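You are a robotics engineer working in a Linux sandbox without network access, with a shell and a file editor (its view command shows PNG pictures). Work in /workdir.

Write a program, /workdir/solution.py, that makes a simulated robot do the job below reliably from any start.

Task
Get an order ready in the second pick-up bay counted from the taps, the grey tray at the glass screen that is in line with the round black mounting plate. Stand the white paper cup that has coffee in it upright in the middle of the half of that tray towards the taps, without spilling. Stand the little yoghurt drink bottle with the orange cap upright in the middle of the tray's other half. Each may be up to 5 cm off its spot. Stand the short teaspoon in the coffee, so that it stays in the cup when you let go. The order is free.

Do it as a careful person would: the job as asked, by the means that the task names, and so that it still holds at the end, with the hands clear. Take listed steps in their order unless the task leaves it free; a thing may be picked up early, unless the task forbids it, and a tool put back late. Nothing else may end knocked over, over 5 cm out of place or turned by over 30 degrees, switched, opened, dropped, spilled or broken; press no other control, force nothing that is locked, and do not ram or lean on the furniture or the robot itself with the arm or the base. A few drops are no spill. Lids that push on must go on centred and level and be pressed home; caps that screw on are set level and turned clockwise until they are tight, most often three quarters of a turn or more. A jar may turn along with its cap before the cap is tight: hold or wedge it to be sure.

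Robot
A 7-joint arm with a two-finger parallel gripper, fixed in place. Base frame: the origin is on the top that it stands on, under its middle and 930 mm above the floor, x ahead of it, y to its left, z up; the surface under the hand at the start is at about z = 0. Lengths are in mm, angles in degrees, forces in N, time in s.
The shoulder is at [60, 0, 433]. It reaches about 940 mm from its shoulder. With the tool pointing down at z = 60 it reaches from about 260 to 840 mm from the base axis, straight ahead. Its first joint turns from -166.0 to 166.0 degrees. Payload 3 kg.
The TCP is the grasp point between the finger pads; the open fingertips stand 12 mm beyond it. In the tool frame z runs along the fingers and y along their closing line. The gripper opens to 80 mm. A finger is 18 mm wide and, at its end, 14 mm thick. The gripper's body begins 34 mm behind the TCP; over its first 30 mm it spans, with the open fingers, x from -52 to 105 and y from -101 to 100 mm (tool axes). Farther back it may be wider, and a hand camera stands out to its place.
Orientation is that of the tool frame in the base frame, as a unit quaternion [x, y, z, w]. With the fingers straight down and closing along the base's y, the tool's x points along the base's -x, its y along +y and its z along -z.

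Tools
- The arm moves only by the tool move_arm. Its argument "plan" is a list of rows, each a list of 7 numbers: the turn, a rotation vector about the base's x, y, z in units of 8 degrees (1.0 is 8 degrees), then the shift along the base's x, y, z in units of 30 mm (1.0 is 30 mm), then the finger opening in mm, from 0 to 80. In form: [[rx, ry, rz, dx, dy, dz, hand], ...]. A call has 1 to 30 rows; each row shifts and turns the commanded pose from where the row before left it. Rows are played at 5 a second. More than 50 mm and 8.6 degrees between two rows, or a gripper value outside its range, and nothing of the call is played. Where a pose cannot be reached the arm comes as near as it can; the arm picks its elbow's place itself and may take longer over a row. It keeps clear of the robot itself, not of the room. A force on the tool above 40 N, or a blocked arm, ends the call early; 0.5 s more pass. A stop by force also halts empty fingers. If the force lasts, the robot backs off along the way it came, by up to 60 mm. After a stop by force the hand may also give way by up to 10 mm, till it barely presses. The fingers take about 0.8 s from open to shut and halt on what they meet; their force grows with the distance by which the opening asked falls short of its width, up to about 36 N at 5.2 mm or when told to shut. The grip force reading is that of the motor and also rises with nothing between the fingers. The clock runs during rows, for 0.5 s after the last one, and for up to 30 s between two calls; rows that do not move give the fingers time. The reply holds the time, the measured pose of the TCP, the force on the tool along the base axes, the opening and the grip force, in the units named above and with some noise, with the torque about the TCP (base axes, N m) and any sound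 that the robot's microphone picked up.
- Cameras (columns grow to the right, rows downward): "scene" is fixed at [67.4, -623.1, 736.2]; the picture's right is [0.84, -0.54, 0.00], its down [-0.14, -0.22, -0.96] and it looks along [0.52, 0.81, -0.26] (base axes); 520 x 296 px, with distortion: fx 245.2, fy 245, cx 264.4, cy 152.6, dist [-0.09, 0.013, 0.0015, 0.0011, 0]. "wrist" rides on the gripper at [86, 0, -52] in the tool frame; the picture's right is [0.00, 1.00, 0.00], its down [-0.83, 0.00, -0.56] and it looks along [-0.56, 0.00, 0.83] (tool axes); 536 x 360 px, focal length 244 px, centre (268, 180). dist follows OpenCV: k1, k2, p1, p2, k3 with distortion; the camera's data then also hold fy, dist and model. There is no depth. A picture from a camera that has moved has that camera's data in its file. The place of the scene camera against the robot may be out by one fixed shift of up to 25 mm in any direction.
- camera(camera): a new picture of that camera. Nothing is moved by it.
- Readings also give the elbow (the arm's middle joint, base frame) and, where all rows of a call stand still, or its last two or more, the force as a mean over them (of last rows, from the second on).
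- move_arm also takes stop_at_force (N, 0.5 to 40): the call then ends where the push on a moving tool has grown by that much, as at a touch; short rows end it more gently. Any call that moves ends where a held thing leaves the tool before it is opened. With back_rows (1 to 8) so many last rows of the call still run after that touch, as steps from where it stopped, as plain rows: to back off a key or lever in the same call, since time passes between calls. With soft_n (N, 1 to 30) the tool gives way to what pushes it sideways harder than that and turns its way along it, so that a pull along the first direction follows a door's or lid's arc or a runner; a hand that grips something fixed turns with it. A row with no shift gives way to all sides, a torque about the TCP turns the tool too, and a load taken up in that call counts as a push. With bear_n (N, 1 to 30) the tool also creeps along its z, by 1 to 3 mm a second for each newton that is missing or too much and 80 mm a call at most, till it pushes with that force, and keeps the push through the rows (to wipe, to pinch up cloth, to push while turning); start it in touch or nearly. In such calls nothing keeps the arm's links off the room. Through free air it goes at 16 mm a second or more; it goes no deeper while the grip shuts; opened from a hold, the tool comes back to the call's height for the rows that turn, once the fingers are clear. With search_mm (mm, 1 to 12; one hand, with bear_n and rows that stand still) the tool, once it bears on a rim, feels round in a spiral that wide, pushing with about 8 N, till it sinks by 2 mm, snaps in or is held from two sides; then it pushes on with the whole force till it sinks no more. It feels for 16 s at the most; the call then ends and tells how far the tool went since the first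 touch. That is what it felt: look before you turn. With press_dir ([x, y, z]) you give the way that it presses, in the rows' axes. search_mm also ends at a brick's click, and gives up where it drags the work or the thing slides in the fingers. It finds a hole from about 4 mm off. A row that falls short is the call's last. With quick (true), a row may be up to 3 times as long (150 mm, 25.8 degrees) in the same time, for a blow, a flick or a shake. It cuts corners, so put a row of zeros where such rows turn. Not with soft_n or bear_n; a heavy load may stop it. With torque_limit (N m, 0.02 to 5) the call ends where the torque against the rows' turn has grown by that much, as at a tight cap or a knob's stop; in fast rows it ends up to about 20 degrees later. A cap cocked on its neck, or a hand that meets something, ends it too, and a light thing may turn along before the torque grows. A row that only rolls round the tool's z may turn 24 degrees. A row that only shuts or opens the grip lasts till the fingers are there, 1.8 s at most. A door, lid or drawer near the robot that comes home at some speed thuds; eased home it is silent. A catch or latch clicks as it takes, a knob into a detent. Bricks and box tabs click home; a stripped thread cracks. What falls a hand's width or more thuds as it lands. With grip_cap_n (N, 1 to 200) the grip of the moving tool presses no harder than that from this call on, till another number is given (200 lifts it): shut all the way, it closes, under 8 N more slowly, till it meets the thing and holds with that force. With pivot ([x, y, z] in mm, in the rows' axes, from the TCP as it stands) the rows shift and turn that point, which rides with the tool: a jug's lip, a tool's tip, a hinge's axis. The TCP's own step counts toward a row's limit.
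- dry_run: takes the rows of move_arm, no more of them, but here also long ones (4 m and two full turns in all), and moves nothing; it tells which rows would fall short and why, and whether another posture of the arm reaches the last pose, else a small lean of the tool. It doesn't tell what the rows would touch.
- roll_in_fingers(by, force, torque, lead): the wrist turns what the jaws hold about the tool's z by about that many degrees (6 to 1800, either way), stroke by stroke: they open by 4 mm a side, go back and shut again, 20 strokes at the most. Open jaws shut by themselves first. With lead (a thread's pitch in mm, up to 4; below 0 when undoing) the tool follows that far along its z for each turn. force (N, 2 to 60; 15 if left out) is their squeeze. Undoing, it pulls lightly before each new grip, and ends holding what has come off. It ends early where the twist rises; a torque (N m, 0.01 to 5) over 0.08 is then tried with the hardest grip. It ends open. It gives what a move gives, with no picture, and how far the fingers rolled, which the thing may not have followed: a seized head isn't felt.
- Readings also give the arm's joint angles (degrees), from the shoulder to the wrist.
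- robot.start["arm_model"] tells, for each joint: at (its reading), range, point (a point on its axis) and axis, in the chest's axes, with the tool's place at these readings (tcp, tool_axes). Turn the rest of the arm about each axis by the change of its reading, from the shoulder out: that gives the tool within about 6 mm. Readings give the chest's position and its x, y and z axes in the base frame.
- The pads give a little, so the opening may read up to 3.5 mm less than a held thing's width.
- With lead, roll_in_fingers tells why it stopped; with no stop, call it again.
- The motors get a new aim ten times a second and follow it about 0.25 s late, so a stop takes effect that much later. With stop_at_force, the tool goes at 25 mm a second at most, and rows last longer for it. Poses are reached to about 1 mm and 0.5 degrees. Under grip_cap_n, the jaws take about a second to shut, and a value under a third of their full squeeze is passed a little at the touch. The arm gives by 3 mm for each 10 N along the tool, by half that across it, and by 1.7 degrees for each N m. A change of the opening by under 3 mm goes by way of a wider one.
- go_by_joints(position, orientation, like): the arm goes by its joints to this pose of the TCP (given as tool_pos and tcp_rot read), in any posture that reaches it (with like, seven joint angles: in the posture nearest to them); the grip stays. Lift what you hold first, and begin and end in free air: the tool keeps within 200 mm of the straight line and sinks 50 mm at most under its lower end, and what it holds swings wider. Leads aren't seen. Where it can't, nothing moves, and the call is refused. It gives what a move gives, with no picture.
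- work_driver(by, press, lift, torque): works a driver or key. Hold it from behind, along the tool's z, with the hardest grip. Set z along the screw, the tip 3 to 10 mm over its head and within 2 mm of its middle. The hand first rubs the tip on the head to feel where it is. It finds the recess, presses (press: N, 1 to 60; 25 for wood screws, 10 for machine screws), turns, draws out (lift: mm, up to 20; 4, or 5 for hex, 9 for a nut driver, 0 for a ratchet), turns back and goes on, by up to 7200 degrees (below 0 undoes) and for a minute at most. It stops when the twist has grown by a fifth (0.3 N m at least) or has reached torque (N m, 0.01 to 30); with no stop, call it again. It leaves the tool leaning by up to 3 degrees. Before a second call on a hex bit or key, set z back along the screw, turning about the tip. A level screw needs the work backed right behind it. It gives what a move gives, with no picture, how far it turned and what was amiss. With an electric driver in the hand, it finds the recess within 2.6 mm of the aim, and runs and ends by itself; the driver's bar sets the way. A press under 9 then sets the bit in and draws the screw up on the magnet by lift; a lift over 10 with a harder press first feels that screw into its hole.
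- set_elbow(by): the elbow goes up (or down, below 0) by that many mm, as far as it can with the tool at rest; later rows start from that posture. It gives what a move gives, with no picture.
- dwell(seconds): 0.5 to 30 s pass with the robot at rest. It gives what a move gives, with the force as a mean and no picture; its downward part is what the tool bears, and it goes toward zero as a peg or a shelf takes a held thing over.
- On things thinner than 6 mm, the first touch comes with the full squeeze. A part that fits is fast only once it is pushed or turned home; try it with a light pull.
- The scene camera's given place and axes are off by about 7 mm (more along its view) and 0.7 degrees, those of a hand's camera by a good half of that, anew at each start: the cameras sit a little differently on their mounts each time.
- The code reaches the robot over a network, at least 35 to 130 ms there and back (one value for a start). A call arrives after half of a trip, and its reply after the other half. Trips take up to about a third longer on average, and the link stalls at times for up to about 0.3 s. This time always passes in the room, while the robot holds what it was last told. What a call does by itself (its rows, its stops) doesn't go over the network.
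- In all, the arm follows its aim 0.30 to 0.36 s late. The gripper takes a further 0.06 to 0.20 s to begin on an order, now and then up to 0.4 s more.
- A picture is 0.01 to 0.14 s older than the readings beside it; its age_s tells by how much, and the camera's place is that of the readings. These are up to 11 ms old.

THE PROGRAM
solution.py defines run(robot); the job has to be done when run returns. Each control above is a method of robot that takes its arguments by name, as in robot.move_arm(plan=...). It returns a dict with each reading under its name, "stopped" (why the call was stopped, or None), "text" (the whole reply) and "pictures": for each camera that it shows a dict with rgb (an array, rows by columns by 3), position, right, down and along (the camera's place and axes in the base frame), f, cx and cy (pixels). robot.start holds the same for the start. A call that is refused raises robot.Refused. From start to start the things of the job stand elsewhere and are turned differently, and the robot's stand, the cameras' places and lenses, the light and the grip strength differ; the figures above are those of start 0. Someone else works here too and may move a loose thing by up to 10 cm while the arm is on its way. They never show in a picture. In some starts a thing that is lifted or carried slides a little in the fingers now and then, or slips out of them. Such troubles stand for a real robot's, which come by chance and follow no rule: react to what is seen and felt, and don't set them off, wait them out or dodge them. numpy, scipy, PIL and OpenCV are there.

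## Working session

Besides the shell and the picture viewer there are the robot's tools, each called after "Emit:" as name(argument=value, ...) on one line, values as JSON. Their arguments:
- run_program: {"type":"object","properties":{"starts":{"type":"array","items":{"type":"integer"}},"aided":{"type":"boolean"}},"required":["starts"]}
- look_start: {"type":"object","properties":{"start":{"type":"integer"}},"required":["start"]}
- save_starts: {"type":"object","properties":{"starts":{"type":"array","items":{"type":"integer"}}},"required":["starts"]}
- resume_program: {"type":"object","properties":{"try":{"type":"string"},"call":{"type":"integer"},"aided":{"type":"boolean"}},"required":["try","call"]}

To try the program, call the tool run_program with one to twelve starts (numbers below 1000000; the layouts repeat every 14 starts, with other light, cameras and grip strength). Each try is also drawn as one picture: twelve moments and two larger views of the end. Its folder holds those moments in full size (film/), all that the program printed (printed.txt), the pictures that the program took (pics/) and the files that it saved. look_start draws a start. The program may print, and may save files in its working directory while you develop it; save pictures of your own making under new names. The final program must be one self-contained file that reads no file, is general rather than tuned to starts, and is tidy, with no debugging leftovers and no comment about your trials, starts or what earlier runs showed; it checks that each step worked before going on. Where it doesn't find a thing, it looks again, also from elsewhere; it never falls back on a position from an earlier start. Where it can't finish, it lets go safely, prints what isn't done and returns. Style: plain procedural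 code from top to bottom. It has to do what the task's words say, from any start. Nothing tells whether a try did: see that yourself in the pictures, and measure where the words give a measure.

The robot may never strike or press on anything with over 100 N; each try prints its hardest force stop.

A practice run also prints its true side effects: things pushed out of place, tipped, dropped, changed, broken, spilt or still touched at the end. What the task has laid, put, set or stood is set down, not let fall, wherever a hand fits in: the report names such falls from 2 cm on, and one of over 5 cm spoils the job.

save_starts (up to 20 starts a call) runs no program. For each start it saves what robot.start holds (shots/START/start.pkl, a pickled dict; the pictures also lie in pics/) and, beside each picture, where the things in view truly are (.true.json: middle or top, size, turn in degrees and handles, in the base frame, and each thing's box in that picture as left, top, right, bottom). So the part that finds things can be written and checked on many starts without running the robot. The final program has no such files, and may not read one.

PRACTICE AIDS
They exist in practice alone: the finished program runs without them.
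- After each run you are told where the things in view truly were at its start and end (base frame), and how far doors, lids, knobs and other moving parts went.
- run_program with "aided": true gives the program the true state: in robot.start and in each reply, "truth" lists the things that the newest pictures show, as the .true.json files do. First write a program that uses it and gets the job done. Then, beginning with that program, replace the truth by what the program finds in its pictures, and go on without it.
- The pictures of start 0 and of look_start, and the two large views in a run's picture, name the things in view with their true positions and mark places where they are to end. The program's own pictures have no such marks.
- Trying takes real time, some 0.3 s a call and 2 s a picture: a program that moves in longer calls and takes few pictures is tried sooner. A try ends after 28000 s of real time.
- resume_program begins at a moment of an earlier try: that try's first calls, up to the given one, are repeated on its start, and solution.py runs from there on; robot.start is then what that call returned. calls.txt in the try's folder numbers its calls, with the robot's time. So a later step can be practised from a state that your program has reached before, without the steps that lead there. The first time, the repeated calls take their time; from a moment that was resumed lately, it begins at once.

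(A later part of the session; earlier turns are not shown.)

```bash
cd /workdir; cat src/d_things.py src/e_room.py
```

```text
# ---------------------------------------------------------------- finding the things

CUP_TOP, CUP_RIM, CUP_MOUTH, COFFEE_TOP, COFFEE_RADIUS = 110.0, 46.2, 40.8, 75.0, 38.0
BOTTLE_TOP, CAP_BOTTOM, CAP_RADIUS = 107.0, 97.0, 17.0
PLATE, PLATE_RADIUS, PLATE_TOP = np.array([-10.0, -373.0]), 174.5, 16.0
CUP_STACKS = ((311, -257), (476, -251), (-317, -273), (-315, -447), (-508, -276), (-510, -460))
WORK_LOW, WORK_HIGH = np.array([-640.0, -560.0]), np.array([900.0, 70.0])


def ground(places):
    """The height of what lies under these places: counter, tray or mounting plate."""
    x, y = places[..., 0], places[..., 1]
    on_tray = (np.min([abs(x - bay) for bay in BAYS], 0) < 134) & (y > -80)
    return TRAY_TOP * on_tray + PLATE_TOP * (np.hypot(x - PLATE[0], y - PLATE[1]) < PLATE_RADIUS)


def standing(place):
    return np.array([place[0], place[1], ground(np.asarray(place))], float)


def ring(radius, height, count=24):
    return radius * level(np.arange(count) * 360 / count) + height * UP


def search_grid(near, reach, step):
    """Places on the work top within reach of a point."""
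    grid = plane_grid(np.maximum(near[:2] - reach, WORK_LOW), np.minimum(near[:2] + reach, WORK_HIGH), step, 0)
    grid[..., 2] = ground(grid)
    return grid


def cup_scores(shot, places):
    """How much each place looks like a white rim round dark coffee."""
    eye = camera_pose(shot)[0]
    shift = (eye - places) * [1, 1, 0] * (CUP_TOP - COFFEE_TOP) / max(eye[2] - COFFEE_TOP, 1)
    apart = np.linalg.norm(shift, axis=1)
    rim = project(shot, places[:, None] + ring(43.5, CUP_TOP - 1, 16))
    coffee = project(shot, (places + shift / 2 + CUP_TOP * UP)[:, None]
                     + ring(1, 0, 8) * (0.65 * (38 - apart / 2))[:, None, None])
    seen = sample(shot.clear, rim) > 0.99
    white = np.where(seen, sample(cv2.dilate(shot.light, np.ones((3, 3))), rim), 9)
    score = np.sort(white, 1)[:, 1] - np.sort(sample(shot.light, coffee), 1)[:, 5]
    usable = (seen.sum(1) >= 12) & (sample(shot.clear, coffee).min(1) > 0.99) & (apart < 52)
    return np.where(usable, score, 0)


def fit_cup(shot, place):
    """Fit the rim's and the coffee's outlines; gives the place and the share of them that fit."""
    eye, outward, guess = camera_pose(shot)[0], ring(1, 0, 48), place
    for reach in (7, 4, 2):
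        place = standing(place)
        shift = (eye - place) * [1, 1, 0] * (CUP_TOP - COFFEE_TOP) / (eye[2] - COFFEE_TOP)
        scale = (eye[2] - CUP_TOP) / (eye[2] - COFFEE_TOP)
        far_side = outward @ shift < 3
        mouth = np.linalg.norm(CUP_MOUTH * outward - shift, axis=1) < COFFEE_RADIUS * scale - 1
        coffee = np.linalg.norm(COFFEE_RADIUS * scale * outward + shift, axis=1) < CUP_MOUTH - 2
        model = np.vstack([ring(CUP_RIM, CUP_TOP - 1.5, 48)[far_side], ring(CUP_MOUTH, CUP_TOP - 1, 48)[mouth],
                           ring(COFFEE_RADIUS, COFFEE_TOP, 48)[coffee]])
        bright = np.vstack([-outward[far_side], outward[mouth], outward[coffee]])
        pixels, normal, seen, in_view = seek_edges(shot, shot.light, place + model, bright, reach, 0.1)
        if seen.sum() < 20 or not coffee.any() or not mouth.any() or np.linalg.norm((place - guess)[:2]) > 20:
            return place, 0.0
        fit = least_squares(
            lambda xy: ((project(shot, np.append(xy, place[2]) + model) - pixels) * normal).sum(1)[seen],
            place[:2], loss="cauchy", f_scale=reach / 3)
        place[:2] = fit.x
    millimetre = shot.focal[0] / np.linalg.norm(eye - place - CUP_TOP * UP)
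    return place, (abs(fit.fun) < max(1.0, 1.8 * millimetre)).sum() / in_view.sum()


def find_cup(shot, near, reach):
    """The upright cup that has coffee in it, as (quality, pose), or None."""
    places = search_grid(near, reach, 4).reshape(-1, 3)
    places = places[sample(shot.clear, project(shot, places + CUP_TOP * UP)) > 0]
    scores = cup_scores(shot, places)
    guesses = [near]
    while len(guesses) < 4 and len(scores) and scores.max() > 0.45:
        guesses.append(places[scores.argmax()])
        scores[np.linalg.norm(places - guesses[-1], axis=1) < 40] = 0
    place, share = max((fit_cup(shot, guess) for guess in guesses), key=lambda fit: fit[1])
    return (share, np.append(place, 0)) if share > 0.65 else None


def orange_blobs(shot):
    """The outlines of the orange patches that are wholly in view, with and without their glaring parts."""
    hue, saturation, value = cv2.split(cv2.cvtColor(cv2.GaussianBlur(shot.rgb, (0, 0), 0.7), cv2.COLOR_RGB2HSV))
    inside = cv2.erode(shot.clear, np.ones((3, 3)), borderType=cv2.BORDER_CONSTANT, borderValue=0)
    orange, blobs = (hue > 8) & (hue < 56) & (value > 55), []
    for pale in (1.0, 0.4, 0.3, 0.2):
        mask = orange & ((saturation > 0.5) | (saturation > pale) & (value > 200))
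        mask = cv2.morphologyEx(mask.astype(np.uint8), cv2.MORPH_OPEN, np.ones((3, 3), np.uint8))
        for outline in cv2.findContours(mask, cv2.RETR_EXTERNAL, cv2.CHAIN_APPROX_NONE)[0]:
            columns, rows = outline[:, 0].T
            vivid = saturation[rows.min():rows.max() + 1, columns.min():columns.max() + 1] > 0.55
            if cv2.contourArea(outline) > 25 and inside[rows, columns].all() and vivid.mean() > 0.12:
                blobs.append(cv2.convexHull(outline))
    return blobs


def find_bottle(shot, near, reach):
    """The upright bottle under its orange cap, as (quality, pose), or None."""
    cap = np.vstack([ring(CAP_RADIUS, BOTTLE_TOP - 0.5), ring(CAP_RADIUS, CAP_BOTTOM)])
    (eye, axes), outward = camera_pose(shot), ring(1, 0, 16)[:, :2].T
    found = [(0.0, None)]
    for blob in orange_blobs(shot):
        middle, radius = cv2.minEnclosingCircle(blob)
        ray = axes @ np.append((middle - shot.centre) / shot.focal, 1)
        centre = eye + ray * shot.focal[0] * (CAP_RADIUS + 1) / radius
        if abs(centre[2] - BOTTLE_TOP) > 0.4 * np.linalg.norm(centre - eye):
            continue
        extent = (blob[:, 0] @ outward).max(0) + 0.5
        place = standing(centre)
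        for _ in range(2):
            fit = least_squares(lambda xy: (project(shot, np.append(xy, place[2]) + cap) @ outward).max(0) - extent,
                                place[:2], loss="cauchy", f_scale=1.0)
            place = standing(fit.x)
        if (abs(place - near)[:2] > reach).any() or (place[:2] < WORK_LOW).any() or (place[:2] > WORK_HIGH).any():
            continue
        outline = cv2.convexHull(project(shot, place + cap).astype(np.float32))
        expected, area = cv2.contourArea(outline), cv2.contourArea(blob) + cv2.arcLength(blob, True) / 2
        shared = cv2.intersectConvexConvex(outline, blob.astype(np.float32))[0] * area / cv2.contourArea(blob)
        shoulder = sample(shot.rgb, project(shot, place + ring(20.5, 72)))
        if np.sort(shoulder.min(1))[-5] > 45:
            found.append((min(shared, expected) / max(area, expected), np.append(place, 0)))
    share, pose = max(found, key=lambda item: item[0])
    return (share, pose) if share > 0.7 else None


def spoon_model():
    """Points on the handle, on the bowl and round about; x runs towards the bowl."""
    handle = [(x, y * np.interp(x, (-60, 20), (3.5, 1.5))) for x in np.linspace(-68, 21, 24) for y in (-1, 0, 1)]
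    bowl = [(47 + r * 22 * x, r * 13.5 * y) for r in (0.3, 0.6, 0.9) for x, y, _ in ring(1, 0, 16)]
    around = [(x, side * y) for x in np.linspace(-68, 16, 15) for side in (-1, 1) for y in (9, 14)]
    around += [(47 + 27 * x, 19 * y) for x, y, _ in ring(1, 0, 20) if x > -0.8]
    around += [(x, y) for x in (-74, -77, -80) for y in (-3, 0, 3)]
    return [np.array([(x, y, np.interp(x, (-70, 20, 47, 70), (2, 14, 5, 10))) for x, y in part])
            for part in (handle, bowl, around)]


def open_counter(shot):
    """A mask of the picture without the fingers and the tall or shiny things that are known."""
    mask = shot.clear.copy()
    solids = [np.vstack([ring(86, 0), ring(86, 26)]) + [*stack, 0] for stack in CUP_STACKS]
    solids += [np.vstack([ring(50, 0), ring(48, 152)]) + [*stack, 0] for stack in CUP_STACKS]
    solids.append(np.array([(x, y, z) for x in (584, 734) for y in (-566, -189) for z in (0, 22)], float))
    solids += [np.array([(bay + side * x, y, z) for x in (99, 138) for y in (-94, 70) for z in (2, 14)], float)
               for bay in BAYS for side in (-1, 1)]
    for name, foot, top in (("cup", 33, 48), ("bottle", 28, 24)):
        if name in S.things:
            solids.append(S.things[name][:3] + np.vstack([ring(foot, 0), ring(top, CUP_TOP)]))
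    for solid in solids:
        pixels = project(shot, solid)
        pixels = pixels[pixels[:, 0] > -9e3].astype(np.int32)
        if len(pixels):
            cv2.fillConvexPoly(mask, cv2.convexHull(pixels), 0)
    return mask


def find_spoon(shot, near, reach):
    """The spoon lying flat, found by its glints, as (quality, pose), or None."""
    step, eye = 1.5, camera_pose(shot)[0]
    grid = search_grid(near, reach + 90, step) + 8 * UP
    pixels = project(shot, grid)
    seen = (sample(open_counter(shot), pixels) > 0.99) & (np.linalg.norm(grid - eye, axis=2) < 2.2 * eye[2])
    light = np.log(sample(cv2.GaussianBlur(shot.rgb[..., :2].min(2), (0, 0), 0.6), pixels) + 20)
    glint = cv2.morphologyEx(light, cv2.MORPH_TOPHAT, cv2.getStructuringElement(cv2.MORPH_ELLIPSE, (11, 11)))
    glint = cv2.GaussianBlur(np.clip(glint / 0.4 - 0.15, 0, 1) * seen, (0, 0), 0.8).astype(np.float32)
    parts, corner = spoon_model(), grid[0, 0, :2]

    def score(poses):
        forth, foot = level(poses[:, 2])[:, None], np.c_[poses[:, :2], ground(poses)][:, None]
        means = []
        for part in parts:
            points = foot + part[:, :1] * forth + part[:, 1:2] * np.cross(UP, forth) + part[:, 2:] * UP
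            points = eye + (points - eye) * (foot[..., 2:] + 8 - eye[2]) / (points[..., 2:] - eye[2])
            means.append(sample(glint, (points[..., :2] - corner) / step))
        handle = np.sqrt(means[0].reshape(len(poses), 4, -1).mean(2) + 1e-4).mean(1) ** 2
        return np.sqrt(handle * means[1].mean(1)) - 1.5 * means[2].mean(1)

    coarse, guesses = cv2.resize(glint, None, fx=0.5, fy=0.5, interpolation=cv2.INTER_AREA), []
    for heading in range(0, 360, 8):
        pattern = np.zeros((61, 61), np.float32)
        for part, weight in zip(parts, (1, 1, -2)):
            cells = np.round(part @ turn("z", heading).T / (2 * step)).astype(int) + 30
            np.add.at(pattern, (cells[:, 1], cells[:, 0]), weight / len(part))
        response = cv2.filter2D(coarse, -1, pattern, borderType=cv2.BORDER_CONSTANT)
        j, i = np.unravel_index(response.argmax(), response.shape)
        guesses.append((*(corner + step * (2 * np.array([i, j]) + 0.5)), heading))
    guesses = np.array(guesses)
    nudges = np.array([(x, y, a) for x in range(-2, 3) for y in range(-2, 3) for a in range(-2, 3)], float)
    best = []
    for pose in guesses[np.argsort(-score(guesses))[:4]]:
        for size in (2.5, 1.5, 0.8, 0.4):
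            scores = score(pose + size * nudges)
            pose = pose + size * nudges[scores.argmax()]
        best.append((scores.max(), np.append(standing(pose), pose[2] % 360)))
    quality, pose = max(best, key=lambda item: item[0])
    return (quality, pose) if quality > 0.42 else None


def rim_notch(shot):
    """How plainly something narrow, such as a spoon's handle, lies across the cup's white rim."""
    notches = []
    for radius, height in ((44.5, CUP_TOP - 0.5), (42.5, CUP_TOP - 0.5)):
        pixels = project(shot, S.things["cup"][:3] + ring(radius, height, 360))
        light = sample(np.log(shot.rgb.mean(2) + 15), pixels)
        sides = np.minimum(*(np.median([np.roll(light, side * k) for k in range(12, 20)], 0) for side in (-1, 1)))
        notch = np.maximum(sides - light, 0) * (sample(shot.clear, pixels) > 0.99)
        notches.append(np.max([np.roll(notch, k) for k in range(-3, 4)], 0))
    return np.minimum(*notches).max()


def coffee_streak(shot):
    """How far something bright, such as a spoon's handle, reaches in over the dark coffee."""
    place, discs = S.things["cup"][:3], np.zeros((2, *shot.light.shape), np.uint8)
    for disc, radius, height in zip(discs, (COFFEE_RADIUS, CUP_MOUTH), (COFFEE_TOP, CUP_TOP)):
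        cv2.fillConvexPoly(disc, np.round(project(shot, place + ring(radius - 5, height))).astype(np.int32), 1)
    coffee = discs.all(0) & (shot.clear > 0.99)
    if coffee.sum() < 300:
        return 0.0
    depth = cv2.distanceTransform(coffee.astype(np.uint8), cv2.DIST_L2, 3)
    depth *= np.linalg.norm(camera_pose(shot)[0] - place - COFFEE_TOP * UP) / shot.focal[0]
    bright = coffee & (shot.light > np.median(shot.light[coffee]) + 0.7)
    count, labels = cv2.connectedComponents(bright.astype(np.uint8))
    return max([0.0] + [depth[labels == k].max() for k in range(1, count) if depth[labels == k].min() < 2])


FINDERS = {"cup": find_cup, "bottle": find_bottle, "spoon": find_spoon}


# ---------------------------------------------------------------- free space

CELL, FAR = 4.0, 120
ROOM_LOW, ROOM_HIGH = np.array([-760.0, -1100.0, -8.0]), np.array([960.0, 140.0, 900.0])


def add_solid(field, low, high, radius=0.0):
    """Enter a box, widened all round by radius, in a field of distances to the nearest solid."""
    low, high, reach = np.asarray(low, float), np.asarray(high, float), FAR + radius
    first = np.clip((low - reach - ROOM_LOW) / CELL, 0, field.shape).astype(int)
    last = np.clip((high + reach - ROOM_LOW) / CELL + 1, 0, field.shape).astype(int)
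    x, y, z = (np.maximum(np.maximum(a - c, c - b), 0).astype(np.float32)
               for a, b, c in ((low[k], high[k], ROOM_LOW[k] + CELL * np.arange(first[k], last[k])) for k in range(3)))
    across = np.maximum(np.hypot(x[:, None], y) - np.float32(radius), 0)
    part = field[first[0]:last[0], first[1]:last[1], first[2]:last[2]]
    np.minimum(part, np.minimum(np.sqrt(across[..., None] ** 2 + z ** 2) + 0.5, FAR).astype(np.uint8), out=part)


def add_post(field, place, radius, bottom, top):
    add_solid(field, (place[0], place[1], bottom), (place[0], place[1], top), radius)


def furnished_room():
    """The distance field of the kiosk's fixed parts and of the robot's own stand."""
    field = np.full(((ROOM_HIGH - ROOM_LOW) / CELL).astype(int), FAR, np.uint8)
    for low, high in (((-900, -1100, -20), (1000, 200, 0)),  # counter
                      ((-900, 84, 0), (1000, 200, 1000)),  # glass screen
                      ((-900, 15, 166), (800, 100, 180)),  # its ledge
                      ((895, -1100, 0), (1000, 200, 1000)),  # wall
                      ((-900, -1100, 0), (-650, 200, 400)),  # supplies at the far end
                      ((588, -562, 0), (730, -193, 22)),  # drip tray
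                      ((635, -530, 280), (680, -240, 530)),  # spouts and handles
                      ((625, -468, 400), (695, -388, 635)),  # the tall handle
                      ((660, -530, 350), (760, -240, 405)),  # shanks
                      ((742, -556, 338), (818, -218, 415))):  # bar
        add_solid(field, low, high)
    add_post(field, (790, -380), 50, 0, 350)
    add_post(field, PLATE, PLATE_RADIUS + 2, 0, PLATE_TOP)
    for bay in BAYS:
        add_solid(field, (bay - 134, -80, 0), (bay + 134, 85, TRAY_TOP))
        for side in (-1, 1):
            add_solid(field, (bay + side * 115 - 11, -92, 0), (bay + side * 115 + 11, 58, 16))
            add_solid(field, (bay + side * 140 - 12, 55, 0), (bay + side * 140 + 12, 100, 160))
    for stack in CUP_STACKS:
        for radius, top in ((82, 27), (48, 65), (43, 110), (38, 152)):
            add_post(field, stack, radius, 0, top)
    for place, radius, top in (((-25, 30, 0), 225, 104), ((60, 0, 0), 100, 320), ((-155, 165, 0), 45, 1000)):
        add_post(field, to_kiosk(place, np.eye(3))[0], radius, 0, top)
    return field


def room_with(things):
    """The distance field with these loose things in it."""
    field = S.room.copy()
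    for name, pose in things.items():
        if name == "cup":
            add_post(field, pose, 39, 0, pose[2] + 60)
            add_post(field, pose, CUP_RIM, pose[2] + 60, pose[2] + CUP_TOP)
        elif name == "bottle":
            add_post(field, pose, 24, 0, pose[2] + 80)
            add_post(field, pose, CAP_RADIUS + 1, 0, pose[2] + BOTTLE_TOP)
        else:
            for along, radius in ((-58, 13), (-32, 13), (-6, 13), (20, 13), (50, 21)):
                add_post(field, pose[:3] + along * level(pose[3]), radius, 0, pose[2] + 15)
    return field


def without(name):
    return {other: pose for other, pose in S.things.items() if other != name}


def room_round(field, centres, radii):
    """The least room left round a set of balls (the last axis but one of centres)."""
    cells = np.clip((centres - ROOM_LOW) / CELL + 0.5, 0, np.array(field.shape) - 1).astype(np.int32)
    return (field[cells[..., 0], cells[..., 1], cells[..., 2]] - radii).min(-1)


def balls_room(field, positions, axes, balls):
    """The room round balls (x, y, z, radius) that ride with the tool, for many poses."""
    return room_round(field, positions[..., None, :] + balls[..., :3] @ axes.swapaxes(-1, -2), balls[..., 3])


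HAND_BALLS = np.array(
    [(0, y * end, z, r) for y in np.linspace(-1, 1, 7) for z, r, end in ((-53, 23, 82), (-78, 27, 76))]  # body
    + [(-42, y, z, 12.5) for y in (-8, 8) for z in (-55, -74)] + [(-27, 0, -62, 19)]  # its connector
    + [(90, 0, -57, 33), (55, 0, -85, 22)]  # camera
    + [(0, 0, -125, 47), (0, 0, -160, 50), (0, -64, -131, 31)], float)  # flange


def finger_balls(gap):
    return np.array([(0, side * (gap / 2 + y), z, r) for side in (-1, 1)
                     for y, z, r in ((7, 4, 11), (8, -10, 12), (13, -26, 15))], float)


# ---------------------------------------------------------------- the arm

def forward(joints):
    """For joint angles (..., 7) in degrees: the tool's position and axes, the joints' points and axes."""
    model = S.robot.start["arm_model"]
    shoulder = np.array(S.robot.start["chest position"])
    angles = np.radians(joints - model["at"])[..., None, None]
    spin = np.broadcast_to(turn("z", -S.kiosk[2]), joints.shape[:-1] + (3, 3))
    shift = to_kiosk(shoulder, np.eye(3))[0]
    points, axes = [], []
    for k, (point, axis) in enumerate(zip(np.array(model["point"]), unit(model["axis"]))):
        points.append(spin @ point + shift)
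        axes.append(spin @ axis)
        cross = np.cross(np.eye(3), axis)
        angle = angles[..., k, :, :]
        spin = spin @ (np.eye(3) + np.sin(angle) * cross + (1 - np.cos(angle)) * (cross @ cross))
        shift = points[-1] - spin @ point
    return (spin @ model["tcp"] + shift, spin @ np.array(model["tool_axes"]).T,
            np.stack(points, -2), np.stack(axes, -2))


def arm_room(field, joints):
    """The room round the arm's links, less an allowance for their posture."""
    _, _, points, axes = forward(joints)
    shoulder, upper, elbow, wrist, last = (points[..., k, :] for k in (1, 2, 3, 5, 6))
    hinge, forearm, bend, down = (axes[..., k, :] for k in (3, 4, 5, 6))
    beside = last - wrist - ((last - wrist) * down).sum(-1, keepdims=True) * down
    balls = [(shoulder + 0.6 * (upper - shoulder), 68), (upper, 68), (elbow + 50 * hinge, 65), (elbow - 50 * hinge, 65)]
    balls += [(wrist - back * forearm + out * bend, radius) for back, out, radius in (
        (384, 0, 64), (330, 0, 62), (275, 0, 62), (225, 0, 62), (175, 35, 55), (125, 65, 48), (70, 80, 48),
        (0, 78, 58), (0, 0, 58))]
    balls += [(wrist + beside / 2, 58), (wrist + beside - 30 * down, 56), (wrist + beside + 20 * down, 56)]
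    return room_round(field, np.stack([centre for centre, _ in balls], -2), np.array([r + 10 for _, r in balls]))


def joint_slack(joints):
    """How far the nearest joint is from its limit."""
    low, high = np.array(S.robot.start["arm_model"]["range"]).T
    return np.minimum(joints - low, high - joints).min(-1)


def steer(joints, positions, axes, rounds):
    """Bring the tool towards poses by the least joint motion, as the arm itself does; gives the miss too."""
    low, high = np.array(S.robot.start["arm_model"]["range"]).T
    for _ in range(rounds):
        position, frame, points, hinges = forward(joints)
        twist = Rotation.from_matrix(axes @ frame.swapaxes(-1, -2)).as_rotvec()
        error = np.concatenate([(positions - position) / 300, twist], -1)
        miss = np.linalg.norm(error, axis=-1, keepdims=True)
        rates = np.concatenate([np.cross(hinges, position[:, None] - points) / 300, hinges], -1)
        pull = np.linalg.solve(rates.swapaxes(1, 2) @ rates + 1e-3 * np.eye(6),
                               (error / np.maximum(miss / 0.6, 1))[..., None])
        joints = np.clip(joints + np.degrees(rates @ pull)[..., 0], low, high)
    return joints, 300 * miss[:, 0]


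def joints_now():
    return np.array(S.reply["joint angles"], float)


def postures(positions, axes, count):
    """Up to count arm postures for each pose: the poses' numbers and the joint angles."""
    which = np.repeat(np.arange(len(positions)), count)
    seeds = S.random.uniform((-50, -40, -90, 50, -165, 0, -170), (50, 70, 90, 140, 165, 130, 170), (len(which), 7))
    ahead = (positions[which] - to_kiosk(np.zeros(3), np.eye(3))[0]) @ turn("z", S.kiosk[2]).T
    seeds[:, 0] += np.degrees(np.arctan2(ahead[:, 1], ahead[:, 0])) - seeds[:, 2] / 2
    seeds[::count] = joints_now()
    joints, miss = steer(seeds, positions[which], axes[which], 16)
    good = (miss < 1) & (joint_slack(joints) > 4) & (joints[:, 3] < 158)
    return which[good], joints[good]
```

```bash
cd /workdir; cat src/f_plan.py src/g_move.py src/h_look.py
```

```text
# ---------------------------------------------------------------- planning
#
# A track is a list of tool poses (position, axes) joined by straight moves, with a cost. Its legs tell
# for each move the finger opening, whether the load is in the hand, and how near the fingertips may
# come to what lies under them.

NO_LOAD = np.zeros((0, 4))


def make_track(poses, cost=0.0, load=NO_LOAD, **notes):
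    return SimpleNamespace(poses=poses, cost=cost, load=load, **notes)


def leg_poses(tracks, k):
    """Closely spaced poses along the move to each track's pose k."""
    (p0, a0), (p1, a1) = ([np.array([track.poses[i][j] for track in tracks]) for j in (0, 1)]
                          for i in (max(k - 1, 0), k))
    twist = Rotation.from_matrix(a1 @ a0.swapaxes(1, 2)).as_rotvec()
    count = int(max(np.linalg.norm(p1 - p0, axis=1).max() / 18, np.linalg.norm(twist, axis=1).max() / 0.12)) + 1
    shares = np.arange(1, count + 1)[:, None, None] / count
    spins = Rotation.from_rotvec((shares * twist).reshape(-1, 3)).as_matrix().reshape(count, -1, 3, 3)
    return p0 + shares * (p1 - p0), spins @ a0


def clear_tracks(tracks, legs, field):
    """The tracks along which the hand and its load touch nothing, the best first."""
    for track in tracks:
        track.room = 18.0
    for k, (gap, loaded, dip) in enumerate(legs):
        if not tracks:
            break
        positions, axes = leg_poses(tracks, k)
        room = balls_room(field, positions, axes, HAND_BALLS).min(0)
        fingers = balls_room(field, positions + dip * UP, axes, finger_balls(gap)).min(0)
        room = np.where(fingers < 3, 0, room)
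        if loaded:
            load = balls_room(field, positions, axes, np.array([track.load for track in tracks])).min(0)
            room = np.where(load < 2, 0, np.minimum(room, 2 * load + 2))
        for track, value in zip(tracks, room):
            track.room = min(track.room, value)
        tracks = [track for track in tracks if track.room >= 4]
    return sorted(tracks, key=lambda track: track.cost - track.room)


def reachable(tracks, k, field):
    """The tracks whose pose k the arm can take."""
    if not tracks:
        return []
    which, joints = postures(*(np.array([track.poses[k][j] for track in tracks]) for j in (0, 1)), 40)
    return [tracks[i] for i in np.unique(which[arm_room(field, joints) > 0])]


def rate_arm(tracks, joints, field):
    """Follow each track from its posture; gives a merit, which is -inf where the arm cannot."""
    room, slack, strain = (np.full(len(tracks), value) for value in (35.0, 18.0, 0.0))
    for k in range(len(tracks[0].poses)):
        for positions, axes in zip(*leg_poses(tracks, k)):
            before = joints
            joints, miss = steer(joints, positions, axes, 3)
            room = np.minimum(room, arm_room(field, joints))
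            slack = np.minimum(slack, np.minimum(joint_slack(joints), (joints[:, 3] - 15) / 1.5))
            strain = np.maximum(strain, np.maximum(abs(joints - before).max(1), 8 * miss))
    merit = 0.5 * room + 0.8 * slack - 0.7 * np.maximum(strain - 8, 0)
    return np.where((room > 0) & (slack > 1.5) & (strain < 20), merit, -np.inf)


def best_track(tracks, legs, field):
    """The best of the tracks, with the posture to begin it in, or None."""
    tracks, best, top = clear_tracks(tracks, legs, field), None, -np.inf
    for first in range(0, min(len(tracks), 600), 40):
        batch = tracks[first:first + 40]
        if top > batch[0].room - batch[0].cost + 26:
            break
        which, joints = postures(*(np.array([track.poses[0][j] for track in batch]) for j in (0, 1)), max(25, 400 // len(batch)))
        if len(which) == 0:
            continue
        chosen = [batch[i] for i in which]
        merit = rate_arm(chosen, joints, field) + [track.room - track.cost for track in chosen]
        merit -= 0.02 * np.linalg.norm(joints - joints_now(), axis=1)
        if merit.max() > top:
            top, best = merit.max(), chosen[merit.argmax()]
            best.joints, best.merit = joints[merit.argmax()], top
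    return best


def fits_from_here(track, legs, field):
    """Whether the arm can follow the track from its present pose and posture."""
    track.poses[0] = tool_pose()
    return bool(clear_tracks([track], legs, field)) and rate_arm([track], joints_now()[None], field)[0] > -np.inf


def posture_room(field, joints, balls):
    positions, axes, _, _ = forward(joints)
    return np.minimum(balls_room(field, positions, axes, balls), arm_room(field, joints))


def joint_route(goal, field, balls):
    """Postures that lead to the goal by straight joint moves with room to spare, or None."""
    start = joints_now()
    ends = np.array([start, goal])
    end_room = posture_room(field, ends, balls)

    def cost(a, b):
        a, b = np.broadcast_arrays(a, b)
        span = np.linalg.norm(b - a, axis=1)
        way = a + np.linspace(0, 1, int(abs(b - a)[:, :6].max() / 3) + 8)[:, None, None] * (b - a)
        room = posture_room(field, way, balls)
        least = (end_room - 5 + 0.4 * np.linalg.norm(way[..., None, :] - ends, axis=-1)).min(-1)
        tight = np.maximum(40 - room, 0).mean(0)
        return np.where((room >= np.minimum(least, 15)).all(0), span * (1 + tight / 12), np.inf)

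    direct = cost(start[None], goal[None])[0]
    if direct < 1.3 * np.linalg.norm(goal - start) + 10:
        return [goal]
    shares = np.clip(S.random.uniform(-0.2, 1.2, (500, 1)), 0, 1)
    vias = start + shares * (goal - start) + S.random.normal(size=(500, 7)) * S.random.uniform(4, 35, (500, 1))
    vias = vias[(joint_slack(vias) > 5) & (vias[:, 3] < 155) & (posture_room(field, vias, balls) > 20)]
    options = [(direct, [goal])]
    if len(vias):
        out, back = cost(start, vias), cost(vias, goal)
        options.append(((out + back).min(), [vias[(out + back).argmin()], goal]))
        first, second = (pick.ravel() for pick in np.meshgrid(np.argsort(out)[:60:3], np.argsort(back)[:60:3]))
        total = out[first] + cost(vias[first], vias[second]) + back[second] + 15
        options.append((total.min(), [vias[first[total.argmin()]], vias[second[total.argmin()]], goal]))
    total, route = min(options, key=lambda option: option[0])
    return route if total < np.inf else None


# ---------------------------------------------------------------- moving

def play(rows, **options):
    """Play rows of (turn in degrees, shift in mm), given along the base's axes."""
    plan = [[float(v) for v in (*row[:3] / 8, *row[3:] / 30, S.gap)] for row in rows]
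    S.reply = S.robot.move_arm(plan=plan, **options)
    return S.reply["stopped"]


def set_fingers(gap):
    S.gap = gap
    play(np.zeros((3, 6)))


def glide(position, axes, pace=30.0, **options):
    """Move in a straight line, at most pace mm a row, easing in and out; gives why it stopped, or None."""
    goal_position, goal_axes = to_base(position, axes)
    while True:
        twist = (Rotation.from_matrix(goal_axes) * Rotation.from_quat(S.reply["tcp_rot"]).inv()).as_rotvec()
        move = np.append(np.degrees(twist), goal_position - S.reply["tool_pos"])
        count = int(max(np.linalg.norm(move[3:]) / pace, np.linalg.norm(move[:3]) / min(pace / 4, 7))) + 1
        calls = (count + 25) // 26
        steps = np.arange(1, -(-count // calls) + (4 if pace > 5 else 1))
        shares = np.minimum(np.minimum(steps, steps[::-1]), 4 if pace > 5 else 1)
        stopped = play(np.outer(np.append(shares / shares.sum() / calls, 0), move), **options)
        if stopped or calls == 1:
            return stopped


def move_to(position, axes, pace=30.0, **options):
    """A straight move that has to arrive."""
    for _ in range(3):
        stopped = glide(position, axes, pace, **options)
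        if stopped:
            raise Trouble(f"a move was stopped ({stopped})")
        miss = np.linalg.norm(tool_pose()[0] - position)
        if miss < 1.5:
            return
    if miss > 5:
        raise Trouble("the arm fell short of its aim")


def feel_down(depth, force):
    """Go down slowly until something is touched; tells whether it was."""
    position, axes = tool_pose()
    return bool(glide(position - depth * UP, axes, 1.3, stop_at_force=force))


def travel(goal, load=NO_LOAD):
    """Go by the joints to a posture, above everything that stands loose on the counter."""
    field = room_with(S.things)
    add_solid(field, (-900, -1100, 0), (1000, 200, 105))
    balls = np.vstack([HAND_BALLS, finger_balls(S.gap), load])
    route = None
    for _ in range(40):
        route = route or joint_route(goal, field, balls) or joint_route(goal, field, balls)
        if route is None:
            raise Trouble("there is no clear way for the arm")
        change = route[0] - joints_now()
        parts = int(abs(change / (30, 30, 40, 30, 45, 40, 70)).max()) + 1
        aim = joints_now() + change / parts
        position, axes = to_base(*forward(aim)[:2])
        S.reply = S.robot.go_by_joints(position=position.tolist(), like=aim.tolist(),
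                                       orientation=Rotation.from_matrix(axes).as_quat().tolist())
        if S.reply["stopped"]:
            raise Trouble(f"a move was stopped ({S.reply['stopped']})")
        if parts == 1 and len(route) == 1:
            return
        astray = np.linalg.norm(forward(joints_now())[2] - forward(aim)[2], axis=1).max() > 15
        route = None if astray else route[parts == 1:]
    raise Trouble("the arm does not take the posture asked for")


def get_clear():
    """Feel the way out into free air, if the hand is low or near something."""
    field = room_with(S.things)
    balls = np.vstack([HAND_BALLS, finger_balls(S.gap)])
    position, axes = tool_pose()
    if position[2] > 135 and posture_room(field, joints_now(), balls) > 20:
        return
    rise = max(170 - position[2], 0)
    shifts = np.vstack([ring(out, rise + up, 12) for out in (60, 120) for up in (0, 60)]
                       + [ring(0, rise + up, 1) for up in (0, 100, 260)])
    joints, rooms = np.tile(joints_now(), (len(shifts), 1)), []
    for share in np.linspace(0.1, 1, 10):
        joints, miss = steer(joints, position + share * shifts, axes, 3)
        rooms.append(np.minimum(posture_room(field, joints, balls), 35) - 10 * miss)
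    merit = np.mean(rooms, 0) + 2 * np.min(rooms, 0) + rooms[-1] - 0.02 * np.linalg.norm(shifts, axis=1)
    if posture_room(S.room, joints_now(), balls) < -10:
        merit[:-1] = -np.inf
    move_to(position + shifts[merit.argmax()], axes, stop_at_force=10)


# ---------------------------------------------------------------- looking

FIRST_VIEWS = (((-60, -130), 140), ((230, -150), 85), ((620, -80), 30))
MORE_VIEWS = (((780, -70), 30), ((-260, -150), 140), ((120, -300), 70), ((0, -40), 90), ((430, -90), 30),
              ((-130, -340), 150), ((520, -380), 20), ((-450, -100), 150))


def view_from(target, heading, height=300.0, latitude=30):
    """Take a picture of a place from above, looking roughly towards heading; None if the arm cannot."""
    tracks = []
    for swing in np.arange(-latitude, latitude + 1, 15):
        for pitch in (-20, -10, 0, 12):
            for higher in (0, 50):
                axes = tool_axes(heading + swing, pitch)
                rise = height + higher
                eye = np.append(target[:2], rise + 50) - level(heading + swing) * rise * np.tan(np.radians(pitch + 26))
                cost = abs(swing) / 10 + abs(pitch + 10) / 5 + higher / 15
                tracks.append(make_track([(eye - axes @ [86, 0, -52], axes)], cost))
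    field = room_with(S.things)
    roomy = [track for track in tracks
             if balls_room(field, *track.poses[0], np.vstack([HAND_BALLS, finger_balls(80)])) > 35]
    track = best_track(roomy, [(80, False, 0)], field)
    if track is None:
        return None
    if S.gap != 80:
        set_fingers(80)
    travel(track.joints)
    return still_picture()


def still_picture():
    play(np.zeros((1, 6)))
    return snap()


def note_things(shots, names):
    """Look for these things all over the pictures, and keep the best sighting of each."""
    for name in names:
        sightings = []
        for shot in shots:
            eye = camera_pose(shot)[0]
            found = FINDERS[name](shot, eye, 650)
            if found:
                sightings.append((found[0] - np.linalg.norm(found[1][:3] - eye) / 2500, found[1]))
        if sightings:
            S.things[name] = max(sightings, key=lambda sighting: sighting[0])[1]


def find_kiosk():
    """Find the kiosk's frame, check it from close by and note the things on the way."""
    shots = [prepare(S.robot.start["pictures"][camera], camera == "wrist") for camera in ("wrist", "scene")]
    for _ in range(3):
        kiosk, score, rival = match_kiosk(shots)
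        if score > 65 and score > 1.2 * rival:
            S.kiosk, S.mount = kiosk, np.zeros(6)
            S.room = furnished_room()
            get_clear()
            close = []
            for target, heading in FIRST_VIEWS:
                close += filter(None, [view_from(target, heading)])
                share = fit_kiosk(close) if close else 0
                S.room = furnished_room()
                if share < 0.5:
                    break
            else:
                close += [shot for shot in shots if shot.wrist]
                fit_kiosk(close)
                S.room = furnished_room()
                note_things(close, FINDERS)
                return
        position, axes = tool_pose()
        position[2] = max(position[2], 660)
        move_to(position, axes, stop_at_force=10)
        shots = [snap("scene")]
        for swing in (-70, 70, 0):
            move_to(position, turn("z", swing) @ axes)
            shots.append(snap())
    raise Trouble("the pick-up bays were not found")


def sight(name, shot):
    """Look for a thing round its last known place; tells whether it is in the picture."""
    found = FINDERS[name](shot, S.things[name][:3], 130)
    if found:
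        S.things[name] = found[1]
    return bool(found)


def find_again(name):
    """Look for a thing round its last known place, then all over the counter."""
    if name in S.things:
        place = S.things[name]
        facing = np.degrees(np.arctan2(*(place[:3] - to_kiosk(np.zeros(3), np.eye(3))[0])[1::-1]))
        for swing in (0, 50, -50):
            shot = view_from(place, facing + swing, 280)
            if shot and sight(name, shot):
                return True
        del S.things[name]
    if name in S.lost:
        return False
    for swing, height in ((0, 300), (35, 240)):
        for target, heading in MORE_VIEWS + FIRST_VIEWS:
            shot = view_from(target, heading + swing, height)
            if shot:
                note_things([shot], [other for other in FINDERS if other not in S.things])
            if name in S.things:
                return True
    print(f"The {name} is nowhere to be seen.")
    S.lost.add(name)
    return False
```

```bash
cd /workdir; cat src/i_carry.py src/j_spoon.py
```

```text
# ---------------------------------------------------------------- picking up and setting down

SPOTS = {"cup": np.array([54.0, 0.0]), "bottle": np.array([-54.0, 0.0])}
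AIMS = {"cup": np.array([52.0, -22.0]), "bottle": np.array([-54.0, -20.0])}  # leaves the hand room at the ledge
OPEN = {"cup": 40, "bottle": 60, "spoon": 28}
LET_GO = {"cup": 30, "bottle": 50, "spoon": 22}
HELD = {"cup": (0.5, 7.0), "bottle": (27.0, 40.0), "spoon": (0.5, 14.0)}
LOW_LIFT = {"cup": 9, "bottle": 9, "spoon": 15}  # a thing that slides in the fingers has nowhere to fall
SHAPES = {  # balls in each thing's own frame
    "cup": np.vstack([np.c_[ring(24, 8, 8), [8] * 8], np.c_[ring(40, 103, 10), [8] * 10], [(0, 0, 55, 39)]]),
    "bottle": np.vstack([np.c_[ring(16, 8, 6), [8] * 6], [(0, 0, 42, 24), (0, 0, 72, 21)]]),
    "spoon": np.array([(x, 0, 7, 7) for x in (-64, -40, -15, 10, 32, 64)] + [(47, y, 7, 7) for y in (-8, 8)], float)}


def grip_pose(pose, grip):
    """The tool's pose for a grip on a thing; a grip is a tool pose in the thing's own frame."""
    spin = turn("z", pose[3])
    return pose[:3] + spin @ grip.position, spin @ grip.axes


def make_grip(name, position, axes, cost, droop=0, **notes):
    load = np.c_[(SHAPES[name][:, :3] - position) @ axes, SHAPES[name][:, 3]]
    return SimpleNamespace(position=np.asarray(position, float), axes=axes, cost=cost, load=load, droop=droop,
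                           aside=0, **notes)


def carrying_grips(name):
    """The cup is pinched at its rim, the bottle held by its cap, the spoon in its middle."""
    grips = []
    if name == "spoon":
        for heading, pitch, along in np.array(np.meshgrid((0, 180), (0, 15, -15, 28), (-5, -25))).reshape(3, -1).T:
            tips = 12 * np.cos(np.radians(pitch)) + 9 * abs(np.sin(np.radians(pitch)))
            grips.append(make_grip(name, (along, 0, tips), tool_axes(heading, pitch),
                                   abs(pitch) / 8 + abs(along) / 8, heading=heading))
        return grips
    for heading in range(0, 360, 10):
        if name == "bottle":
            grips += [make_grip(name, (0, 0, 99), tool_axes(heading, pitch), abs(pitch - 32) / 6, heading=heading)
                      for pitch in (0, 15, 25, 35, 44, 52, 60)]
            continue
        for side in (1, -1):
            for pitch, height, cost in ((0, 97, 3), (15, 97, 1), (25, 97, 0), (32, 97, 3), (38, 99, 6), (43, 101.5, 9)):
                axes = turn("z", heading) @ turn("x", 7 * side) @ tool_axes(0, pitch)
                grips.append(make_grip(name, 41.5 * level(heading - 90 * side) + height * UP, axes, cost,
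                                       droop=8 * (pitch > 30), heading=heading))
    return grips


def way_in(position, axes, aside=0):
    """The poses to look from, to begin the last approach from, and to grip at."""
    look = position - 110 * axes[:, 2] + (-aside, aside / 6, 50)
    raised = axes @ turn("y", max(np.degrees(np.arcsin(-axes[2, 0])) - 28, 0))
    return [(look, raised), (position - 45 * axes[:, 2], axes), (position, axes)]


def legs_in(name):
    return [(OPEN[name], False, 0)] * 2 + [(OPEN[name], False, 14 if name == "spoon" else 0)]


def carry_legs(name):
    dip, width = (14 if name == "spoon" else 0), HELD[name][1]
    return (legs_in(name) + [(width, False, dip)] + [(width, True, 0)] * 5
            + [(width, False, dip), (LET_GO[name], False, dip), (LET_GO[name], False, 0)])


def carry_track(name, grip, goal, way):
    """Pick the thing up, carry it low and level by four corners, and set it down at goal."""
    start = S.things[name]
    spin = (goal[3] - start[3] + 180) % 360 - 180
    poses = way_in(*grip_pose(start, grip), grip.aside)
    swing = spin if way.swing is None else way.swing
    turns = np.array([0, way.early * swing, swing, swing, spin, spin])
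    poses += [grip_pose(np.append(corner + grip.droop * UP, start[3] + turned), grip)
              for corner, turned in zip([np.append(start[:2], way.corners[0, 2]), *way.corners[1:]], turns)]
    poses += way_in(*grip_pose(goal, grip))[::-1]
    failures = sum(np.linalg.norm(poses[0][0] - place) < 40 for place in S.failed_from)
    return make_track(poses, grip.cost + way.cost + abs(np.diff(turns)).sum() / 25 + 8 * failures, grip.load,
                      grip=grip, goal=goal, way=way)


def carry_ways(name, goal, field, low):
    """A few short ways along which the thing itself passes: round what is in the way if low, else over it."""
    start, ways = S.things[name], []
    shape = SHAPES[name] if name != "spoon" else np.array([(0.0, 0, 7, 7)])
    for lift in [LOW_LIFT[name]] if low else (24, 40, 135):
        heights = np.full(6, max(start[2], goal[2]) + lift)
        if low and name != "spoon" and goal[2] > 0:  # rise before the tray, so that it clears the edge even if it has slid
            heights = start[2] + lift + np.array([0, 0, 0, 0, 7, 7])
        for lane in {min(start[1], goal[1]), (start[1] + goal[1]) / 2, -70, -100, -122, -134, -150, -175, -350}:
            for lead in (0, 0.1, 0.25, 0.5):
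                first = start[0] + lead * (goal[0] - start[0])
                run = (goal[0] - first) / 3
                stops = (first, first + np.clip(run, -100, 100), goal[0] - np.clip(run, -200, 200), goal[0])
                corners = np.c_[[start[:2], *((x, lane) for x in stops), goal[:2]], heights]
                line = np.vstack([np.linspace(a, b, 30) for a, b in zip(corners, corners[1:])])
                room = min(balls_room(field, line, np.eye(3), shape).min(), 10)
                length = np.linalg.norm(np.diff(corners, axis=0), axis=1).sum()
                cost = lift / 3 + length / 150 + max(lane + 100, 0) / 30
                if room > 4:
                    ways.append((cost - room, cost, lift, lane, corners))
    best = {}
    for _, cost, lift, lane, corners in sorted(ways, key=lambda way: way[0]):
        best.setdefault((lift, lane), (cost, corners))
    swings = [(0, 0), (None, 0), (None, 1)] + [(swing, 0) for swing in (-90, -60, -30, 30, 60, 90) if name != "spoon"]
    return [SimpleNamespace(corners=corners, swing=swing, early=early, cost=cost + early)
            for cost, corners in list(best.values())[:3] for swing, early in swings]


def plan_carry(name, places, headings, low, moved=()):
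    """The best way to take a thing to one of the places, turned so that the hand or the spoon has a heading."""
    field = room_with(dict(without(name), **dict(moved)))
    grips = carrying_grips(name)
    if S.things[name][0] > 560:  # beside the taps there may be no room to look from straight behind
        grips += [SimpleNamespace(**{**vars(grip), "aside": 90, "cost": grip.cost + 2}) for grip in grips]
    picks = [make_track(way_in(*grip_pose(S.things[name], grip), grip.aside), grip.cost, grip=grip) for grip in grips]
    picks = reachable(reachable(clear_tracks(picks, legs_in(name), field), 2, field), 0, field)
    tracks = []
    for place, wanted in zip(places, headings):
        goals = [(pick.grip, np.append(standing(place), heading - (name != "spoon") * pick.grip.heading))
                 for pick in picks for heading in wanted]
        ends = [make_track(way_in(*grip_pose(goal, grip)), grip=grip, goal=goal) for grip, goal in goals]
        ends = clear_tracks(ends, legs_in(name), field)
        ways = carry_ways(name, standing(place), field, low) if ends else []
        short = np.hypot(*(place[:2] - S.things[name][:2])) < 220
        tracks += [carry_track(name, end.grip, end.goal, way) for end in ends for way in ways
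                   if short or not (low and end.grip.droop)]
    return best_track(tracks, carry_legs(name), field)


def holding(name):
    return S.gap == 0 and HELD[name][0] < S.reply["finger_gap"] < HELD[name][1]


def unmoved(name, before, leeway, shot=None):
    """Whether a thing is still as before; a change along the shot's line of sight counts for less."""
    change = S.things[name] - before
    if shot and name != "spoon":
        ray = unit(before[:3] + BOTTLE_TOP * UP - camera_pose(shot)[0])
        change[:3] -= 0.75 * (change[:3] @ ray) * ray
    return np.linalg.norm(change[:2]) < leeway and abs((change[3] + 180) % 360 - 180) < 10


def go_and_look(name, track):
    """Go to the track's first pose and look at the thing; tells whether it is still where it was."""
    before, S.looked_from = S.things[name], track.poses[0][0]
    travel(track.joints)
    if not sight(name, still_picture()):
        raise Trouble(f"the {name} is no longer where it was")
    return unmoved(name, before, 15)


def take(name, track, feel):
    """Reach for the thing, grip it and lift it to the track's fourth pose; False if it has moved meanwhile."""
    before, (position, axes) = S.things[name], track.poses[2]
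    set_fingers(OPEN[name])
    move_to(*track.poses[1])
    shot = snap()
    if not (sight(name, shot) and unmoved(name, before, 7, shot)):
        move_to(*track.poses[0])
        if not sight(name, snap()):
            raise Trouble(f"the {name} is no longer where it was")
        if not unmoved(name, before, 5):
            return False
        move_to(*track.poses[1])
    if feel:
        move_to(position + 7 * UP, axes, stop_at_force=5)
        if not feel_down(14, 2.5) or tool_pose()[0][2] > position[2] + 6:
            raise Trouble(f"the fingers did not get down beside the {name}")
        glide(tool_pose()[0] + 0.7 * UP, axes, 1.0)
    else:
        move_to(position, axes, stop_at_force=4)
    set_fingers(0)
    if not holding(name):
        raise Trouble(f"the fingers missed the {name}")
    position, axes = tool_pose()
    S.held, S.hold, S.trail = name, (S.things[name][:3] - position) @ axes, [(position, axes)]
    carry_to(name, track.poses[3], 10)
    return True


def carry_to(name, pose, pace, **options):
    """Move on with the thing, and check that it still hangs in the fingers."""
    stopped = glide(*pose, pace, **options)
    if not holding(name):
        raise Trouble(f"the {name} slipped out of the fingers")
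    if stopped or np.linalg.norm(tool_pose()[0] - pose[0]) > 12:
        raise Trouble(f"the {name} could not be carried on ({stopped})")
    S.trail.append(pose)


def let_go(name):
    set_fingers(LET_GO[name])
    S.held = None
    look, back, _ = way_in(*tool_pose())
    move_to(*back, 10)
    move_to(*look)
    set_fingers(80)


def set_down(name, position, axes):
    """Lower the thing until it stands, let go and draw the hand back."""
    if tool_pose()[0][2] < position[2] + 14 or not glide(position + 10 * UP, axes, 4.0, stop_at_force=3):
        feel_down(tool_pose()[0][2] - position[2] + (-1.5 if name == "spoon" else 2), 2)
    if tool_pose()[0][2] > position[2] + 35:
        raise Trouble(f"something is in the way under the {name}")
    let_go(name)


def carry(name, track):
    """Carry a thing as planned, and look where it has come to stand."""
    if not go_and_look(name, track):
        return
    track = carry_track(name, track.grip, track.goal, track.way)
    if not fits_from_here(track, carry_legs(name), room_with(without(name))):
        return
    if not take(name, track, feel=name == "spoon"):
        return
    for pose in track.poses[4:9]:
        carry_to(name, pose, 20, stop_at_force=2)
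    set_down(name, *track.poses[9])
    S.things[name] = track.goal * [1, 1, 1, name == "spoon"]
    if not sight(name, snap()):
        raise Trouble(f"the {name} is not to be seen where it was set down")


# ---------------------------------------------------------------- the spoon
#
# The spoon is first laid with its handle over the rim of the mounting plate. There the fingers get a deep
# grip on the handle's end with the hand leaning far over, so that the spoon hangs nearly upright once the
# hand leans the other way.

STEEP_LEGS = legs_in("spoon") + [(10, False, 14), (10, True, 0)]
DIP_LEGS = [(10, True, 0), (10, False, 0), (10, False, 25), (LET_GO["spoon"], False, 25), (LET_GO["spoon"], False, 0)]
PINCH, BOWL_TIP = np.array([-55.0, 0.0, 0.0]), np.array([70.0, 0.0, 11.0])  # as it lies over the rim


def overhangs(pose):
    """Whether the spoon lies on the plate with enough of its handle over the rim."""
    on_plate = ground(pose[:3] + np.arange(-70, 70)[:, None] * level(pose[3])) == PLATE_TOP
    return 29 < on_plate.argmax() < 58 and on_plate[-1]


def steep_tracks(pose, cost=0.0):
    tracks = []
    for lean, price in ((50, 0), (45, 1), (40, 3), (35, 6)):
        grip = make_grip("spoon", PINCH + 6.5 * UP, tool_axes(180, -lean), price, lean=lean)
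        look, near, (position, axes) = way_in(*grip_pose(pose, grip))
        tracks.append(make_track([look, near, (position, axes), (position + 25 * UP, axes), (position + 125 * UP, axes)],
                                 cost + grip.cost, grip.load, grip=grip, pose=pose))
    return tracks


def plan_dip(grip):
    """The best way to bring the spoon from over the open counter into the cup, leaning a little to the glass."""
    pinch, tip = (np.array([PINCH, BOWL_TIP]) - grip.position) @ grip.axes
    slant = np.degrees(np.arctan2(*(tip - pinch)[::-2]))
    load = np.c_[np.linspace(pinch, tip, 11)[[0, 2, 4, 6, 8, 9]], [8, 8, 8, 8, 14, 14]]
    tracks = []
    for heading in (90, 80, 100, 65, 115):
        for pitch in range(15, 56, 4):
            lean = 90 - slant - pitch
            for offset, short in ((12, 190), (4, 190), (12, 140), (4, 140), (12, 70), (4, 70)):
                axes = tool_axes(heading, pitch)
                position = S.things["cup"][:3] - np.clip(lean, -offset, offset) * level(heading) + 7 * UP - axes @ tip
                look, back, _ = way_in(position, axes)
                if -8 < lean < 24:
                    above = position + 130 * UP
                    cost = abs(lean - 13) / 2 + abs(heading - 90) / 10 + (12 - offset) / 8 + (190 - short) / 15
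                    tracks.append(make_track([(above - (0, short, 0), axes), (above, axes), (position, axes), back, look],
                                             cost, load))
    return best_track(tracks, DIP_LEGS, room_with(without("spoon")))


def plan_steep():
    tracks = steep_tracks(S.things["spoon"])
    field = room_with(without("spoon"))
    while track := best_track(tracks, STEEP_LEGS, field):
        if plan_dip(track.grip):
            return track
        tracks = [other for other in tracks if other.grip is not track.grip]
    return None


def plan_overhang(low):
    """A way to lay the spoon over the plate's rim, where the leaning hand gets at it with the tray filled."""
    start, tracks = S.things["spoon"], []
    field = room_with({name: S.things[name] if on_its_spot(name) else np.append(standing(aim), 0)
                       for name, aim in AIMS.items()})
    for outward in range(-15, 180, 8):
        pose = np.append(standing(PLATE + (PLATE_RADIUS - 30) * level(outward)[:2]), outward + 180)
        change = abs((pose[3] - start[3] + 180) % 360 - 180)
        tracks.append(steep_tracks(pose, np.hypot(*(pose - start)[:2]) / 60 + change / 40)[1])
    tracks = [track for track in clear_tracks(tracks, STEEP_LEGS, field) if track.room > 10]
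    for track in tracks:
        if best_track([track], STEEP_LEGS, field) and (carrying := plan_carry("spoon", [track.pose], [track.pose[3:]], low)):
            return carrying
    return None


def dip_spoon(dip):
    """Lower the spoon into the cup until it stands on the bottom."""
    travel(dip.joints, dip.load)
    move_to(*dip.poses[1])
    if not holding("spoon"):
        raise Trouble("the spoon slipped out of the fingers")
    position, axes = dip.poses[2]
    if not glide(position + 12 * UP, axes, 5.0, stop_at_force=2.5):
        feel_down(16, 2)
    if not holding("spoon") or tool_pose()[0][2] > position[2] + 22:
        glide(*dip.poses[1], 10)
        raise Trouble("the spoon did not go down into the cup")


def stand_spoon(track):
    """Pick the spoon up as planned and stand it in the coffee."""
    if not go_and_look("spoon", track):
        return
    grip = track.grip
    track = next(other for other in steep_tracks(S.things["spoon"]) if other.grip.lean == grip.lean)
    if not fits_from_here(track, STEEP_LEGS, room_with(without("spoon"))) or not take("spoon", track, feel=False):
        return
    carry_to("spoon", track.poses[4], 20)
    posture, dip = joints_now(), plan_dip(grip)
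    if dip is None:
        raise Trouble("there is no way to the cup with the spoon")
    try:
        dip_spoon(dip)
    except Trouble:
        if holding("spoon"):
            travel(posture, dip.load)
        raise
    let_go("spoon")
    del S.things["spoon"]
```

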